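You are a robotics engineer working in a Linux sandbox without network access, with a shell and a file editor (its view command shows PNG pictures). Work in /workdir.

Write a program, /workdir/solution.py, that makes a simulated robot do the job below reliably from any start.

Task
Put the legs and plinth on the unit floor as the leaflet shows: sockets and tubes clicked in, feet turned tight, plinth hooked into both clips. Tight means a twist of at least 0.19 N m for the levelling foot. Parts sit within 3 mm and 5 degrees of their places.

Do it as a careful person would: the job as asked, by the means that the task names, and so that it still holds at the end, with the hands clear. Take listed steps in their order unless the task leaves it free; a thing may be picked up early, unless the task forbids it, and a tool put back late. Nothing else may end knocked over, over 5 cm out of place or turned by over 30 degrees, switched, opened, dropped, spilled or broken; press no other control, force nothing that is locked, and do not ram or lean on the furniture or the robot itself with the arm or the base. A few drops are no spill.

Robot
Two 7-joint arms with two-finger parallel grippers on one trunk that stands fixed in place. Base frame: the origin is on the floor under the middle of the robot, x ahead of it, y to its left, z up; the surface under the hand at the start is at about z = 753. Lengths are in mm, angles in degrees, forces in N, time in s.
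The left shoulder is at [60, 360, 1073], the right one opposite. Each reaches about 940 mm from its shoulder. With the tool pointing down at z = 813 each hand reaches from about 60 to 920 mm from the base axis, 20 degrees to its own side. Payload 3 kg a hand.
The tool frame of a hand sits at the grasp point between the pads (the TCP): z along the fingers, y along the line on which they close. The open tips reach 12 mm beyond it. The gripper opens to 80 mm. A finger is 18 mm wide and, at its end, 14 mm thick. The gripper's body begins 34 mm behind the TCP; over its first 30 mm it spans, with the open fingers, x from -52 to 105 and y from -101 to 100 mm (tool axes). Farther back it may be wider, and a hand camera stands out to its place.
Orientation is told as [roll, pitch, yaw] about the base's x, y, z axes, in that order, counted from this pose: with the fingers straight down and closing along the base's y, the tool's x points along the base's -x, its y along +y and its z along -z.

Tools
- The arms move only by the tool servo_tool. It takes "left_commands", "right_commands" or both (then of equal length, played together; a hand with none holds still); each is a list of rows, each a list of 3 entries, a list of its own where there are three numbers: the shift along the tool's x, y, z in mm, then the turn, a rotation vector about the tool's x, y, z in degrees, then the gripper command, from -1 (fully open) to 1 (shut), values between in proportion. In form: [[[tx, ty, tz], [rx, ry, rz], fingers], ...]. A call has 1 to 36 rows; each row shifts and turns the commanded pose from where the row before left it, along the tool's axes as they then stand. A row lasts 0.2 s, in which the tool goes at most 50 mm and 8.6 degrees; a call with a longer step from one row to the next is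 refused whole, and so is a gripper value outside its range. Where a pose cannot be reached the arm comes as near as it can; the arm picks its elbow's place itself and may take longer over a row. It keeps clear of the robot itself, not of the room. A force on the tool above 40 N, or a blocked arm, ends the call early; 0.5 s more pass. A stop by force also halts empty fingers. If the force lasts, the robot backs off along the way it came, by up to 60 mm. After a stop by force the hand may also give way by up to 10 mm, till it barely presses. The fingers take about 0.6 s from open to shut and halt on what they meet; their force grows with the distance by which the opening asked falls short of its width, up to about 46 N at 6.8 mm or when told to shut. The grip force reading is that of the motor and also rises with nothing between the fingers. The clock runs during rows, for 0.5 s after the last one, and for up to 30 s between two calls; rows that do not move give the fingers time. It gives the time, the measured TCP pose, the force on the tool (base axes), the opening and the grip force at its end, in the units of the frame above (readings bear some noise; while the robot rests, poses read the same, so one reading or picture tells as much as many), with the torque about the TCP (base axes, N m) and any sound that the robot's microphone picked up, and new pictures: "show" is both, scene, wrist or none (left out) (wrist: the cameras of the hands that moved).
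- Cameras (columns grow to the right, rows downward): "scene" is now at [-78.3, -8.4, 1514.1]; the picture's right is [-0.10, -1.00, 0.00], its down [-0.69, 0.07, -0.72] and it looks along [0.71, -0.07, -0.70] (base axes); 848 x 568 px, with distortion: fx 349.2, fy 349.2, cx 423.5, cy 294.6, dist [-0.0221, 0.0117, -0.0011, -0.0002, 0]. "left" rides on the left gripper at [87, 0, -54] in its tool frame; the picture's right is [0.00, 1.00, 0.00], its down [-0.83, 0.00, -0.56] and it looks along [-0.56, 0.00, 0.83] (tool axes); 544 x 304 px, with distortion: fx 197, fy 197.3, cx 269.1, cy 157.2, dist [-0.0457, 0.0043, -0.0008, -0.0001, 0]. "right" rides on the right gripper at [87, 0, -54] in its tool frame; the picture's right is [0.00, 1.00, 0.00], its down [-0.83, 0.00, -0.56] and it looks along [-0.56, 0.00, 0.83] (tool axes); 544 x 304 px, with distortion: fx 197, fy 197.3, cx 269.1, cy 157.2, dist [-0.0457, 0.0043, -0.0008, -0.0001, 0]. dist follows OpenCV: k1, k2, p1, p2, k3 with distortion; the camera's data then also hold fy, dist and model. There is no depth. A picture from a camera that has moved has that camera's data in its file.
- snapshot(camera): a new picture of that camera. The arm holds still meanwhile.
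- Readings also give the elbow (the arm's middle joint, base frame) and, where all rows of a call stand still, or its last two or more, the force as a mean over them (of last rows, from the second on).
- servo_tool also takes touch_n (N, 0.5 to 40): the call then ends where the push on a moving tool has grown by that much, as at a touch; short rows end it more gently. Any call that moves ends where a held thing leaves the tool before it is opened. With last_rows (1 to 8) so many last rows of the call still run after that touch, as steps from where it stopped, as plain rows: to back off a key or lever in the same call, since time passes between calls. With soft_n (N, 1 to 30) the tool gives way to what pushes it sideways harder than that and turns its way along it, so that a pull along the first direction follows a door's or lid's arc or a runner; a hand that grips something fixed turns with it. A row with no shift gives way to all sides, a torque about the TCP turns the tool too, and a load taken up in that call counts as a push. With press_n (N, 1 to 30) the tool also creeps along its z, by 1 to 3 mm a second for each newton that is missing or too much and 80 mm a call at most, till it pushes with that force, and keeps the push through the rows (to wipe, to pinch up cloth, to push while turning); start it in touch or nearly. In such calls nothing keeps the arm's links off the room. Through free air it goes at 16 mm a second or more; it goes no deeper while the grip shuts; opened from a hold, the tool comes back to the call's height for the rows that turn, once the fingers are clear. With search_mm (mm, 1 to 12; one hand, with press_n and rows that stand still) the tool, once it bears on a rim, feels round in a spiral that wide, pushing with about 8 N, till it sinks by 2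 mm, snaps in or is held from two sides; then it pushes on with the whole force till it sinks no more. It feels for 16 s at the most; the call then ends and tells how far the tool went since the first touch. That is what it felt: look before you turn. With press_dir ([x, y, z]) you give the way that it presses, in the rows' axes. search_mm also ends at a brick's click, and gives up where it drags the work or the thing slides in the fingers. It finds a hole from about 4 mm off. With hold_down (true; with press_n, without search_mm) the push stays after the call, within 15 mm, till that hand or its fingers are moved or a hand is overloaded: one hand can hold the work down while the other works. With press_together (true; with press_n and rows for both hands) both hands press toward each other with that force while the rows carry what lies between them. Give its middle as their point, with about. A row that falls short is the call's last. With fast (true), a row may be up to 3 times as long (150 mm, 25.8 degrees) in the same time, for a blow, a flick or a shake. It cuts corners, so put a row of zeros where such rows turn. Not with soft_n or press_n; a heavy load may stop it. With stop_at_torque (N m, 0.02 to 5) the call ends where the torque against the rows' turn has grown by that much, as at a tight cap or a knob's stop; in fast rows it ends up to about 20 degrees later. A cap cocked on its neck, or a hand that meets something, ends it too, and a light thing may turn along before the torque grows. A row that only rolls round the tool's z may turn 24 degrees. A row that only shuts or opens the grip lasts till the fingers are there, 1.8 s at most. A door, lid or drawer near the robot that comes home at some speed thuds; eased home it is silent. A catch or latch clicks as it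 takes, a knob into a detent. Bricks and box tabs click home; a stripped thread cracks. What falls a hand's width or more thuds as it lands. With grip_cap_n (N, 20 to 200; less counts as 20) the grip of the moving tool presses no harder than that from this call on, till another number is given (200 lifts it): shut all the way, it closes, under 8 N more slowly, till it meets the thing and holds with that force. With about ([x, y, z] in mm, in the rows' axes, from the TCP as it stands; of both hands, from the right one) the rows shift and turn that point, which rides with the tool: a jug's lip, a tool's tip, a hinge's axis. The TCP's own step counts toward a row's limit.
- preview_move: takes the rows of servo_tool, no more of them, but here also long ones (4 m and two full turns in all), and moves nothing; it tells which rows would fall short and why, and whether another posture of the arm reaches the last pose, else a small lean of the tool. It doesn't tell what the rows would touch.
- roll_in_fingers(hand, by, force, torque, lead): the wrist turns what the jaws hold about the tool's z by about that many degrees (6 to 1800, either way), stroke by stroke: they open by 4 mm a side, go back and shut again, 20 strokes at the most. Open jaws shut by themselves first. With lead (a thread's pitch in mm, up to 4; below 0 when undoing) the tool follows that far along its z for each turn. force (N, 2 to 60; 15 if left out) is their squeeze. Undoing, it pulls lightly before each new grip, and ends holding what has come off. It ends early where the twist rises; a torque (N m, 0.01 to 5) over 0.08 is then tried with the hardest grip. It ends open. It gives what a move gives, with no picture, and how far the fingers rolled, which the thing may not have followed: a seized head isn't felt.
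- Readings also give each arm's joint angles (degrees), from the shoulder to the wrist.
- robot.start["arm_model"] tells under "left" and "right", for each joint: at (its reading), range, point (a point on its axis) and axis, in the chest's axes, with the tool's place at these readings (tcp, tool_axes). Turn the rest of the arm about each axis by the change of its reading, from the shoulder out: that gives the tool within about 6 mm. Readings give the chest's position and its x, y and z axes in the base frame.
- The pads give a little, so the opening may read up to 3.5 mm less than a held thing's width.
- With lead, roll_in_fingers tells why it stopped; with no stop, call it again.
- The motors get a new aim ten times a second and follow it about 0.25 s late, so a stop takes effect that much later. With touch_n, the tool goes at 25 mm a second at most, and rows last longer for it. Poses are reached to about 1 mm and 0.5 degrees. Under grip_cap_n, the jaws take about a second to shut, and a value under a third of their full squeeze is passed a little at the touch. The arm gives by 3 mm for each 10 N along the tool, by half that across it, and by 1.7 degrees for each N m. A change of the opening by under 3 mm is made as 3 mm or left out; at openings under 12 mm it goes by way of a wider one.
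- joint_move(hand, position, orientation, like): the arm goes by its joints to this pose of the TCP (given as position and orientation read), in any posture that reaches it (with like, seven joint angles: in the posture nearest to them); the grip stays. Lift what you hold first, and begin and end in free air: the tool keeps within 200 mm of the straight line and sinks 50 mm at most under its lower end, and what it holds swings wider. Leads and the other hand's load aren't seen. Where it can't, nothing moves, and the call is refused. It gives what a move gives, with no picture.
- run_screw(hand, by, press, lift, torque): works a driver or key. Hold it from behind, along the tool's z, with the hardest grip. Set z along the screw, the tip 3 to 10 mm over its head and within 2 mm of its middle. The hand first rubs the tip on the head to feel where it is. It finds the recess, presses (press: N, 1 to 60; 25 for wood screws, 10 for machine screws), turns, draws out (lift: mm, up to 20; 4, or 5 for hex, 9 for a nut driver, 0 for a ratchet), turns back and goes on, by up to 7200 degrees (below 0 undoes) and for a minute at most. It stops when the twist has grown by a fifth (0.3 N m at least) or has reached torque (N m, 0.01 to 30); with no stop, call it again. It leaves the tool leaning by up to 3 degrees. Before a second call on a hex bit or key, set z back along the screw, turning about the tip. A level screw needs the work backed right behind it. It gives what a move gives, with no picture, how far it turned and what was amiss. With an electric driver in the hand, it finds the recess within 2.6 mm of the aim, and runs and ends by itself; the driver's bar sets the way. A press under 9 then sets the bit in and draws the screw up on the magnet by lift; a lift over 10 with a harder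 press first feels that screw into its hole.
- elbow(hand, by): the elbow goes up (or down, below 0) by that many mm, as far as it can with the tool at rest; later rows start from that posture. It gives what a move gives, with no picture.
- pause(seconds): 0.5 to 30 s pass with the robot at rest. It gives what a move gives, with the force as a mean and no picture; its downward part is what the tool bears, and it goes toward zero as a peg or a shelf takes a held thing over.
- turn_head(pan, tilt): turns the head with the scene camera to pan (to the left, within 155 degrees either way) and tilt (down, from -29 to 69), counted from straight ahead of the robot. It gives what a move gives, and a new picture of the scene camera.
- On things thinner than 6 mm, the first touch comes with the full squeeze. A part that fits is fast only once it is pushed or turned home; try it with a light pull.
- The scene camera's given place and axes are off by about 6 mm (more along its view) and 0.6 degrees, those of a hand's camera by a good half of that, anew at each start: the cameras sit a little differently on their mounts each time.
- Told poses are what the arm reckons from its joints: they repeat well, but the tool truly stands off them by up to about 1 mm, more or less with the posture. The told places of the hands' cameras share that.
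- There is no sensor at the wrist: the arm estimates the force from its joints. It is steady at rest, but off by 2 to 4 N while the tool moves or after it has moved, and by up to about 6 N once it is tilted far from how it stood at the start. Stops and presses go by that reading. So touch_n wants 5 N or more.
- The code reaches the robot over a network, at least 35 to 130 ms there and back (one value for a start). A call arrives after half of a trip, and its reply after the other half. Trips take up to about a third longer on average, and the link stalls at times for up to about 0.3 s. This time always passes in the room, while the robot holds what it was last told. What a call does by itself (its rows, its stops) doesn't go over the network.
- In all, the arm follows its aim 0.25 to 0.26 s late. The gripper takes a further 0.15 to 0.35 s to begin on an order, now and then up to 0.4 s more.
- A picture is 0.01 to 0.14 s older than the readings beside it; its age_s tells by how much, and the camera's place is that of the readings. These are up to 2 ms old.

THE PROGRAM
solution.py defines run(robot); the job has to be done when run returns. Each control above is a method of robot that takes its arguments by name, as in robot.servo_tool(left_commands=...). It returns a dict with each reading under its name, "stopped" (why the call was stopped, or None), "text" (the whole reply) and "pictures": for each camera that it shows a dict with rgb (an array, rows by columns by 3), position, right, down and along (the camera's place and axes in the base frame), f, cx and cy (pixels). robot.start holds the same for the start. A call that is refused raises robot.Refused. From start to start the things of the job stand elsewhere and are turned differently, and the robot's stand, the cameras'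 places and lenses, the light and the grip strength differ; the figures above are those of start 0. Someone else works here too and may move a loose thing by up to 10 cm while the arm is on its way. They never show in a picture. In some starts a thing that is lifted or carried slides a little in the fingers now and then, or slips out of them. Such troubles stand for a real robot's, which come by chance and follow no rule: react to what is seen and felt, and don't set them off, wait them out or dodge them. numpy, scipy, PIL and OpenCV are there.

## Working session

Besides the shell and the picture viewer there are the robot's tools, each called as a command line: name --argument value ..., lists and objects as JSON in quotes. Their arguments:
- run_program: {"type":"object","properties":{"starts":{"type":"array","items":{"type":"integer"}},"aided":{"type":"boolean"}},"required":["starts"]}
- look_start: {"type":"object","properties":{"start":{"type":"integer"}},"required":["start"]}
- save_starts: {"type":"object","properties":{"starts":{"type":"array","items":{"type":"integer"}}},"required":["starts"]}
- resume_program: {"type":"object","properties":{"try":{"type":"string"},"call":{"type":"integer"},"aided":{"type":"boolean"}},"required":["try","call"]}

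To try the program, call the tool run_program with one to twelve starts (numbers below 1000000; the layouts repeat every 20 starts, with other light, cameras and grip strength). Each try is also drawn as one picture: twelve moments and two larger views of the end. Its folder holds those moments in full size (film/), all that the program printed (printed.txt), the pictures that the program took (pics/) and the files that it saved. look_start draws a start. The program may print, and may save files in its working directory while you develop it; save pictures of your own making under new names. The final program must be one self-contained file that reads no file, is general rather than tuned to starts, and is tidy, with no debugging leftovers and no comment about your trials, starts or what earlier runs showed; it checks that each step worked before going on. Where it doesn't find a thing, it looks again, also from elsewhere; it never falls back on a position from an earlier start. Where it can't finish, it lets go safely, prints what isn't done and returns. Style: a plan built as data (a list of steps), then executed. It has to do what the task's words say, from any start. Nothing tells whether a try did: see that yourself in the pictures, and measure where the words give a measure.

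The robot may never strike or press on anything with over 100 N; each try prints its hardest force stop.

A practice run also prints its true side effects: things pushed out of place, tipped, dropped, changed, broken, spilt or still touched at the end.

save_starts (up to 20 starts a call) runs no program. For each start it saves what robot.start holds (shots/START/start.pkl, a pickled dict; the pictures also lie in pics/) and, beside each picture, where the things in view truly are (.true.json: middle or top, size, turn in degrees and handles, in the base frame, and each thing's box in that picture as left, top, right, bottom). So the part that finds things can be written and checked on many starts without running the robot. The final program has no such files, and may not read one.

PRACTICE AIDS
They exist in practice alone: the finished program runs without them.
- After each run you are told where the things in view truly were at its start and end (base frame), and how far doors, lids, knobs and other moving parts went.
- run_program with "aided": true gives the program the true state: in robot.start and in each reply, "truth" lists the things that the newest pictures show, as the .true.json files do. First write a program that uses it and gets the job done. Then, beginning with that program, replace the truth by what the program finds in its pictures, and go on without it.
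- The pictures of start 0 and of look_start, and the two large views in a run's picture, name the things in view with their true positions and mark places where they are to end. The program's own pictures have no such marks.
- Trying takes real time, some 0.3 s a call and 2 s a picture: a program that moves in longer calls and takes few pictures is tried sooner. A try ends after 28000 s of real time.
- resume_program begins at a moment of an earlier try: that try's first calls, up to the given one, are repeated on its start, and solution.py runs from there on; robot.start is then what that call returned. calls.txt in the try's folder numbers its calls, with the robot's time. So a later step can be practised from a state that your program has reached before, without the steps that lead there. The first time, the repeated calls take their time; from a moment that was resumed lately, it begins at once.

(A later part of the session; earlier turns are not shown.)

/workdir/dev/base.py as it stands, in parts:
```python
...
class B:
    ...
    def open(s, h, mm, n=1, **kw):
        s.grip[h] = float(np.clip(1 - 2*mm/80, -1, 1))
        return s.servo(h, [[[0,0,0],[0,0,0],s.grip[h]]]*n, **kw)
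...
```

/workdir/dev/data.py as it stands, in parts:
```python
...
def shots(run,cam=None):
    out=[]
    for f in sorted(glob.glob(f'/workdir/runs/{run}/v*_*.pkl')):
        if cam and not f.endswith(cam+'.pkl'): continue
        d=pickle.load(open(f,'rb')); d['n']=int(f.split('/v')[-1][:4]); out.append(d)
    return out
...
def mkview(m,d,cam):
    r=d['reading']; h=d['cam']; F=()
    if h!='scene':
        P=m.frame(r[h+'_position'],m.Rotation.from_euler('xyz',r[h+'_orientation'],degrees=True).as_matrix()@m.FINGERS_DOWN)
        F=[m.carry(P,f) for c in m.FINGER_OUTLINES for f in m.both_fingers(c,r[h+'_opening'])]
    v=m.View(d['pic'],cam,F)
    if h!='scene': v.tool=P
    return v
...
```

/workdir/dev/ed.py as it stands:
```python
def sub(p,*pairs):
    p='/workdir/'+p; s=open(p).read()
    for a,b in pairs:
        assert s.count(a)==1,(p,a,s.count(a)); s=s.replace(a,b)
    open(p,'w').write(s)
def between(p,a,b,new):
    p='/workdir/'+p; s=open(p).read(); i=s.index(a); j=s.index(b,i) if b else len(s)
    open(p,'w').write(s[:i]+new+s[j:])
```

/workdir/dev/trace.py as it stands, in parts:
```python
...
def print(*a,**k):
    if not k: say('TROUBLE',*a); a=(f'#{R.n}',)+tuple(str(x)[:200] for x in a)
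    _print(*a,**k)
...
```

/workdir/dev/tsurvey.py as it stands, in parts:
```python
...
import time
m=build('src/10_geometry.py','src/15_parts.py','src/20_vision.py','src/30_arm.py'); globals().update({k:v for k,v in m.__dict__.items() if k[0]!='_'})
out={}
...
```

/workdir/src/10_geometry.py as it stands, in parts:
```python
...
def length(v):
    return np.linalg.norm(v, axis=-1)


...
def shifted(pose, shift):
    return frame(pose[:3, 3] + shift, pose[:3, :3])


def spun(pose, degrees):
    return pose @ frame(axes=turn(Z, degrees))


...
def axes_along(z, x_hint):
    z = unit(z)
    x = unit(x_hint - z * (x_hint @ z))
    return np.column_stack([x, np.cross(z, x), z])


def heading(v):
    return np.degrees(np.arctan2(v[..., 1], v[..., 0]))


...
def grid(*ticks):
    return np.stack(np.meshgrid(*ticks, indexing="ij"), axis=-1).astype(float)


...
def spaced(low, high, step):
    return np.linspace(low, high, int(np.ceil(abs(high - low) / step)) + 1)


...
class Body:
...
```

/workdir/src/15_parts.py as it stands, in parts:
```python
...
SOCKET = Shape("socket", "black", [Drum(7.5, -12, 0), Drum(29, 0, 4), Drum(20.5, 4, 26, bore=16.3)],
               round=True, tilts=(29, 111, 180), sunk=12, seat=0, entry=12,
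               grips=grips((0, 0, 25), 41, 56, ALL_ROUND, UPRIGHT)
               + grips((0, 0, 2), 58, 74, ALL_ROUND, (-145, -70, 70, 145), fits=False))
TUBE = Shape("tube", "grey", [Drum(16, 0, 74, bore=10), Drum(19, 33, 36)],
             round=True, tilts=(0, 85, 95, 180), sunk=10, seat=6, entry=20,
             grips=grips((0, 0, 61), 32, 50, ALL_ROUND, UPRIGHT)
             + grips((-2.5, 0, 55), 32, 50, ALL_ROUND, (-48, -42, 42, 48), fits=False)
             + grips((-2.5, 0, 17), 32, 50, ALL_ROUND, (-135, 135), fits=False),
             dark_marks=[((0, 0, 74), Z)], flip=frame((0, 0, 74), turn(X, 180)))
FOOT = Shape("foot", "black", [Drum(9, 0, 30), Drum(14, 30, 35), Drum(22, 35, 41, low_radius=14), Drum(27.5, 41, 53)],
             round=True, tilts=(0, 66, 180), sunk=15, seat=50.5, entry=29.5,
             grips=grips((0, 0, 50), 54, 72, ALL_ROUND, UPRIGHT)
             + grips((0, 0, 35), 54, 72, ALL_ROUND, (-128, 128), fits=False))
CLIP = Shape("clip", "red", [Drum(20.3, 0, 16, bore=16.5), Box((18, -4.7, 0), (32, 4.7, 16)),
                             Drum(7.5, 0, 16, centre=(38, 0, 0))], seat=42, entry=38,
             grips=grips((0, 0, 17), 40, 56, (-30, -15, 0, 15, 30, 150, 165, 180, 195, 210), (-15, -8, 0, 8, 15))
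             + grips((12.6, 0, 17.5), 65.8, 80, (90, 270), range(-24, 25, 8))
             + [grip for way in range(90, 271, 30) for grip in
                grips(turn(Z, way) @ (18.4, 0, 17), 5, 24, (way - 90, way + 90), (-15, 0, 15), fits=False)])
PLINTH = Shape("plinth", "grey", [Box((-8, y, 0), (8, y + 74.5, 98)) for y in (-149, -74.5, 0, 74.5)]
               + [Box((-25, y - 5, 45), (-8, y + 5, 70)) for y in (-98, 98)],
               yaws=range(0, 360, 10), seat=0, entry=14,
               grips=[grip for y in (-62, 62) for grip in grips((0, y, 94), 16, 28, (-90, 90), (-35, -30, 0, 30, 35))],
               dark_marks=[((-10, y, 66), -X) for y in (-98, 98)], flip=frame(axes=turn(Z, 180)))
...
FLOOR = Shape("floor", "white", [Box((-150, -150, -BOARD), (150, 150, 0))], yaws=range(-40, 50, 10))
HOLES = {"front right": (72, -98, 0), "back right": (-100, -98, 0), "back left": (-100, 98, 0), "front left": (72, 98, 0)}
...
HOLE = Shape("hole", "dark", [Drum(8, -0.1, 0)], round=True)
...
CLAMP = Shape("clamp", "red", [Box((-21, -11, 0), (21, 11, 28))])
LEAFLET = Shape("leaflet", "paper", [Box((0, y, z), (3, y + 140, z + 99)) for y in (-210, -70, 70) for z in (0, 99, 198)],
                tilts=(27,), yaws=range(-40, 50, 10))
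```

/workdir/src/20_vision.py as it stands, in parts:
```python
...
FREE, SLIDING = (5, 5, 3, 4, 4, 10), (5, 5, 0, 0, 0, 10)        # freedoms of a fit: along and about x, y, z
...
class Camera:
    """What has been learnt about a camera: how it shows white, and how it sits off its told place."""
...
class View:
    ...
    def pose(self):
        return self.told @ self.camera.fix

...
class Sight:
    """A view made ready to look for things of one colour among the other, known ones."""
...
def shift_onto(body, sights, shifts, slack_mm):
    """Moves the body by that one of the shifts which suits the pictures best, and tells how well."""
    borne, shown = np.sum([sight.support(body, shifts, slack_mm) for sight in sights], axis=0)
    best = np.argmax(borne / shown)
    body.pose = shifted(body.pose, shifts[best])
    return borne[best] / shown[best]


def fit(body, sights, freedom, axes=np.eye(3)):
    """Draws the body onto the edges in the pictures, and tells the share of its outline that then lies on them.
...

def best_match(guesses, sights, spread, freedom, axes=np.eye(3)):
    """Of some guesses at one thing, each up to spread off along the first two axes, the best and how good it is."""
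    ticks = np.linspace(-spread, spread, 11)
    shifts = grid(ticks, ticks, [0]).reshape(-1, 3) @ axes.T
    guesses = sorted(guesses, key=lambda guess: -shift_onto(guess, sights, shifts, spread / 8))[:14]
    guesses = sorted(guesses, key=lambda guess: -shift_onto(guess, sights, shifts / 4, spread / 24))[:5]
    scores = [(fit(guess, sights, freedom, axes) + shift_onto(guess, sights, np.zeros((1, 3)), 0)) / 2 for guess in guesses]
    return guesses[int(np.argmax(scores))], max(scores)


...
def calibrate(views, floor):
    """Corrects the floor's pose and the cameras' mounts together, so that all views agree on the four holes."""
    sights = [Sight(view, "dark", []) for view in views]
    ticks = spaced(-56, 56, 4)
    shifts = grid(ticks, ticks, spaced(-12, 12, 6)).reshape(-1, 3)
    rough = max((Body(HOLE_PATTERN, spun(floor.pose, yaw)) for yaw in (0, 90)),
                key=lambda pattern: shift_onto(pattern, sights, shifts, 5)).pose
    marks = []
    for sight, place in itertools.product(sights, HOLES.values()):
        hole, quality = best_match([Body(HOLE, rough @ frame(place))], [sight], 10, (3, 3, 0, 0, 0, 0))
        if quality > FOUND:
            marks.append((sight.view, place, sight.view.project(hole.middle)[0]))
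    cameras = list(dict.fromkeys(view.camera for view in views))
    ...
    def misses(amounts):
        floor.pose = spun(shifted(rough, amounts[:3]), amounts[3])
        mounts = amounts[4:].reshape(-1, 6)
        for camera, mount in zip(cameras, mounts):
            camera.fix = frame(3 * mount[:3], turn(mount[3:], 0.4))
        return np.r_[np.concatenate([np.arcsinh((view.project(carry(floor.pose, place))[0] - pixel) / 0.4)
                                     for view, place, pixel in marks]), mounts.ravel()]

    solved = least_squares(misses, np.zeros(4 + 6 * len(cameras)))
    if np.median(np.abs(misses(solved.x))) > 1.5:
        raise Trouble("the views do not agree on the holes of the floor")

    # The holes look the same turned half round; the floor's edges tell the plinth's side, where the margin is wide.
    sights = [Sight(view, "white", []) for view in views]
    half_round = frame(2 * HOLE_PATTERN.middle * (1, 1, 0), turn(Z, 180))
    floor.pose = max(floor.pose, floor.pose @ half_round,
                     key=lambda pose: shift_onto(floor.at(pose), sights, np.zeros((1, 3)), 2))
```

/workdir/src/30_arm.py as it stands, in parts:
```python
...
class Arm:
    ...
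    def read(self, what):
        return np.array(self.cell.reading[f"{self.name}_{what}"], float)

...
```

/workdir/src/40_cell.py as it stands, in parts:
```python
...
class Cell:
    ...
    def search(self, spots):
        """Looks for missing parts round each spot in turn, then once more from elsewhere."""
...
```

```bash
cd /workdir && cat > /tmp/e.py <<'E'
import sys; sys.path.insert(0,'/workdir/dev')
from ed import *
sub('src/15_parts.py',("tilts=(29, 111, 180)","tilts=(0, 29, 111, 180)"))
sub('src/20_vision.py',
('''    """Corrects the floor's pose and the cameras' mounts together, so that all views agree on the four holes."""''',
 '''    """Corrects the floor's pose on its level and the cameras' mounts together, till all views agree on the holes."""'''),
("grid(ticks, ticks, spaced(-12, 12, 6))","grid(ticks, ticks, [0])"),
("""        floor.pose = spun(shifted(rough, amounts[:3]), amounts[3])
        mounts = amounts[4:].reshape(-1, 6)""","""        floor.pose = spun(shifted(rough, (*amounts[:2], 0)), amounts[2])
        mounts = amounts[3:].reshape(-1, 6)"""),
("np.zeros(4 + 6 * len(cameras))","np.zeros(3 + 6 * len(cameras))"),
('''def best_match(guesses''','''def match(body, sights, freedom, axes=np.eye(3)):
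    """Fits the body, and tells from 0 to 1 how well the pictures bear it out."""
    return (fit(body, sights, freedom, axes) + shift_onto(body, sights, np.zeros((1, 3)), 0)) / 2


def best_match(guesses'''),
("""[(fit(guess, sights, freedom, axes) + shift_onto(guess, sights, np.zeros((1, 3)), 0)) / 2 for guess in guesses]""","""[match(guess, sights, freedom, axes) for guess in guesses]"""))
E
python3 /tmp/e.py; cd dev; cat > off.py <<'E'
from tplan import *
import os
SH={s.name:s for s in (SOCKET,TUBE,FOOT,CLIP,PLINTH,CLAMP,LEAFLET,HOLE)}
NAME={'socket':'leg socket','tube':'leg tube','foot':'levelling foot','clip':'plinth clip','plinth':'plinth board'}
def load(run,recal=True):
    S={d['n']:d for d in shots(run)}; C=pickle.load(open(f'/workdir/runs/{run}/cams.pkl','rb')); cams={}
    for k,(w,f) in C['cams'].items(): cams[k]=Camera(); cams[k].white=w; cams[k].fix=f
    floor=Body(FLOOR,C['floor'].copy()); bias=0
    if recal:
        n1=int(re.search(r'STEP find the parts # (\d+)',open(f'/workdir/runs/{run}/log.txt').read())[1])
        bias=floor.pose[2,3]-758; floor.pose[2,3]=758
        for c in cams.values(): c.fix=np.eye(4)
        calibrate([mkview(m,d,cams[d['cam']]) for n,d in S.items() if n<=n1 and d['cam']!='scene'],floor)
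    return S,cams,floor,bias
def truth(d,b):
    if b.shape is HOLE: return min((np.add(h,(720,-60,758)) for h in HOLES.values()),key=lambda h:length(h-b.middle))
    T=[t for t in d['truth'] if t['name']==NAME[b.shape.name]]
    return np.array(min(T,key=lambda t:length(t['centre']-b.middle))['centre']) if T else None
E
cat > t2.py <<'E'
from off import *
rng=np.random.default_rng(0); OUT=[]
for st in sys.argv[1]:
    run=f'017_start{st}'; S,cams,floor,bias=load(run); print(run,floor.pose[:3,3],round(heading(floor.pose[:3,0]),2),'bias',round(bias,1),flush=True)
    for f in pickle.load(open(f'/workdir/runs/{run}/fits.pkl','rb')):
        b=Body(SH[f['shape']],shifted(f['pose'],-bias*Z),f['ground']-bias); d=S[f['ns'][-1]]; t=truth(d,b)
        if t is None or length(t-b.middle)>9: continue
        others=[Body(SH[n],shifted(p,-bias*Z),g-bias) for n,p,g in f['things']]
        sights=[Sight(mkview(m,S[n],cams[S[n]['cam']]),b.shape.colour,others) for n in f['ns']]
        axes=np.eye(3); fr={'take':SLIDING,'offer':(3,3,0,0,0,0),'leave':(3,3,3,0,0,5),'tighten':(3,3,6,0,0,0),'hook_plinth':(3,3,0,0,0,5),'grip':(4,4,1.5,0,5,5)}[f['who']]
        if f['who']=='grip': axes=axes_along(f['tool'][:3,1],np.cross(b.pose[:3,2],f['tool'][:3,1]))
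        for slide in (0,5):
            a=rng.uniform(0,6.28); p=b.at(shifted(b.pose,slide*axes@(np.cos(a),np.sin(a),0)))
            r=dict(who=f['who'],shape=f['shape'],slide=slide,prior=p.middle-t,run=st,n=f['ns'][-1])
            for k in (0.15,0.3):
                x=p.at(p.pose); r['q',k]=match(x,sights,np.multiply(fr,k),axes); r[k]=x.middle-t
            x,r['q',1]=best_match([p.at(p.pose)],sights,10 if f['who']=='grip' else 6,fr,axes); r[1]=x.middle-t
            OUT.append(r)
pickle.dump(OUT,open(f'/tmp/out{sys.argv[1]}.pkl','wb'))
E
(OMP_NUM_THREADS=1 python3 t2.py 0123 &  OMP_NUM_THREADS=1 python3 t2.py 4567; wait)
cat > t3.py <<'E'
import pickle,numpy as np,collections
O=pickle.load(open('/tmp/out0123.pkl','rb'))+pickle.load(open('/tmp/out4567.pkl','rb'))
G=collections.defaultdict(list)
for r in O: G[r['who'],r['shape']].append(r)
def st(e): e=np.linalg.norm(np.array(e)[:,:2],axis=1); return f"{np.sqrt((e**2).mean()):.1f}/{e.max():.1f}"
for k in sorted(G):
    s=f'{k[0][:5]} {k[1]:6} n={len(G[k])//2:2}'
    for slide in(0,5):
        R=[r for r in G[k] if r['slide']==slide]; dq=[r['q',1]-r['q',0.15] for r in R]
        s+=f" | pr {st([r['prior'] for r in R])} t.15 {st([r[0.15] for r in R])} t.3 {st([r[0.3] for r in R])} L {st([r[1] for r in R])} dq {np.median(dq):.2f} {(max if slide==0 else min)(dq):.2f}"+(f" qmin {min(r['q',0.3] for r in R):.2f}" if not slide else '')
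    print(s)
E
python3 t3.py
```

```text
017_start0 [720.12 -61.03 758.  ] 0.13 bias -2.0
017_start4 [718.52 -59.42 758.  ] -0.02 bias -0.7
017_start1 [719.87 -58.73 758.  ] -0.15 bias 2.5
017_start5 [719.54 -60.29 758.  ] 0.02 bias -1.5
017_start6 [720.   -61.41 758.  ] 0.12 bias -3.8
017_start7 [719.67 -59.55 758.  ] -0.15 bias 1.6
017_start2 [719.67 -58.47 758.  ] -0.11 bias 2.1
017_start3 [719.15 -59.28 758.  ] 0.06 bias -0.5
grip clip   n=13 | pr 1.6/3.8 t.15 1.6/3.7 t.3 1.6/3.2 L 2.4/4.7 dq 0.07 0.30 qmin 0.42 | pr 3.9/6.0 t.15 3.2/4.7 t.3 2.5/4.1 L 2.5/4.7 dq 0.15 0.02
grip foot   n=20 | pr 1.5/3.1 t.15 1.5/2.2 t.3 1.4/2.0 L 2.2/4.2 dq 0.05 0.12 qmin 0.57 | pr 4.0/5.9 t.15 3.4/5.4 t.3 2.6/4.2 L 2.2/4.3 dq 0.12 0.01
grip plinth n= 5 | pr 5.0/6.2 t.15 3.6/5.4 t.3 1.5/2.2 L 1.6/2.2 dq 0.09 0.12 qmin 0.46 | pr 6.7/10.5 t.15 6.8/11.0 t.3 6.9/11.4 L 1.6/2.2 dq 0.09 0.00
grip socket n=38 | pr 1.6/3.4 t.15 1.6/3.6 t.3 1.7/2.9 L 1.9/3.5 dq 0.08 0.46 qmin 0.16 | pr 3.8/6.1 t.15 2.9/5.5 t.3 2.2/5.8 L 1.9/3.8 dq 0.24 -0.00
grip tube   n=28 | pr 1.2/2.4 t.15 1.3/2.3 t.3 1.8/2.8 L 2.1/3.3 dq 0.04 0.25 qmin 0.69 | pr 3.2/6.3 t.15 2.8/5.9 t.3 2.0/4.0 L 2.1/3.3 dq 0.31 0.01
hook_ clip   n=10 | pr 1.6/2.3 t.15 1.3/1.8 t.3 1.3/2.3 L 1.6/2.9 dq 0.03 0.11 qmin 0.45 | pr 5.2/7.0 t.15 4.3/6.5 t.3 2.2/3.4 L 1.6/2.9 dq 0.21 0.03
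leave clip   n=12 | pr 1.2/2.0 t.15 1.5/2.1 t.3 1.7/2.3 L 2.0/3.1 dq 0.00 0.05 qmin 0.55 | pr 5.3/6.4 t.15 4.5/6.0 t.3 2.9/5.0 L 2.0/3.1 dq 0.47 0.10
leave foot   n=20 | pr 1.6/3.2 t.15 1.2/1.6 t.3 1.4/2.1 L 1.6/2.3 dq 0.02 0.09 qmin 0.55 | pr 5.4/8.2 t.15 4.5/8.1 t.3 2.7/7.3 L 1.6/2.3 dq 0.24 0.00
leave plinth n= 4 | pr 1.2/1.8 t.15 1.0/1.9 t.3 1.4/1.9 L 4.5/5.5 dq 0.03 0.07 qmin 0.52 | pr 5.3/6.5 t.15 5.0/6.4 t.3 4.6/6.5 L 3.7/6.9 dq 0.23 -0.01
leave socket n=31 | pr 1.2/2.3 t.15 1.3/2.2 t.3 1.5/2.3 L 1.6/2.4 dq 0.00 0.04 qmin 0.83 | pr 4.9/6.2 t.15 3.5/5.8 t.3 1.7/3.0 L 1.6/2.4 dq 0.06 -0.00
leave tube   n=28 | pr 1.3/2.0 t.15 1.6/2.3 t.3 1.6/2.5 L 1.7/2.7 dq 0.00 0.02 qmin 0.68 | pr 5.5/6.8 t.15 4.4/6.2 t.3 2.6/4.6 L 1.7/2.8 dq 0.28 -0.00
offer hole   n=38 | pr 1.2/1.8 t.15 0.9/1.6 t.3 1.1/1.8 L 1.4/2.1 dq 0.04 0.22 qmin 0.38 | pr 5.1/6.8 t.15 4.9/6.7 t.3 3.8/6.6 L 1.4/2.1 dq 0.56 0.16
offer socket n=28 | pr 1.2/2.3 t.15 1.6/2.3 t.3 1.7/2.5 L 1.7/2.6 dq 0.00 0.01 qmin 0.82 | pr 4.9/7.2 t.15 3.9/6.8 t.3 1.6/2.8 L 1.7/2.6 dq 0.54 0.01
offer tube   n=33 | pr 1.1/1.9 t.15 1.2/2.0 t.3 1.4/2.3 L 1.6/2.8 dq 0.01 0.11 qmin 0.55 | pr 5.2/6.2 t.15 4.7/6.2 t.3 3.4/5.2 L 1.6/2.8 dq 0.32 0.10
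take clip   n=20 | pr 2.5/8.4 t.15 2.1/6.6 t.3 1.6/2.5 L 1.6/2.5 dq -0.00 0.67 qmin 0.73 | pr 6.0/10.5 t.15 3.3/9.6 t.3 1.6/2.6 L 1.6/2.5 dq 0.01 -0.00
take foot   n=20 | pr 1.2/2.4 t.15 1.6/2.5 t.3 1.7/2.6 L 1.8/2.7 dq 0.01 0.10 qmin 0.65 | pr 5.1/6.7 t.15 2.4/4.6 t.3 1.8/2.7 L 1.8/2.7 dq 0.04 -0.05
take plinth n= 5 | pr 1.4/2.4 t.15 1.4/2.3 t.3 3.6/5.1 L 3.7/5.2 dq 0.01 0.06 qmin 0.46 | pr 5.2/5.6 t.15 3.3/4.2 t.3 2.9/4.1 L 3.6/5.2 dq 0.02 -0.00
take socket n=36 | pr 1.4/3.5 t.15 1.8/2.6 t.3 1.8/2.7 L 1.9/2.8 dq 0.00 0.04 qmin 0.50 | pr 5.2/6.7 t.15 1.9/3.8 t.3 1.9/4.3 L 1.9/2.7 dq 0.02 -0.01
take tube   n=31 | pr 1.6/2.5 t.15 1.7/2.4 t.3 1.7/2.6 L 2.5/10.1 dq 0.02 0.14 qmin 0.32 | pr 5.1/7.0 t.15 3.4/6.2 t.3 1.8/2.7 L 2.6/10.8 dq 0.14 -0.03
tight foot   n=20 | pr 1.9/2.9 t.15 1.9/2.5 t.3 2.1/3.0 L 2.5/3.8 dq 0.02 0.21 qmin 0.68 | pr 5.1/6.9 t.15 4.3/6.1 t.3 3.0/5.4 L 2.5/3.8 dq 0.26 0.02
```

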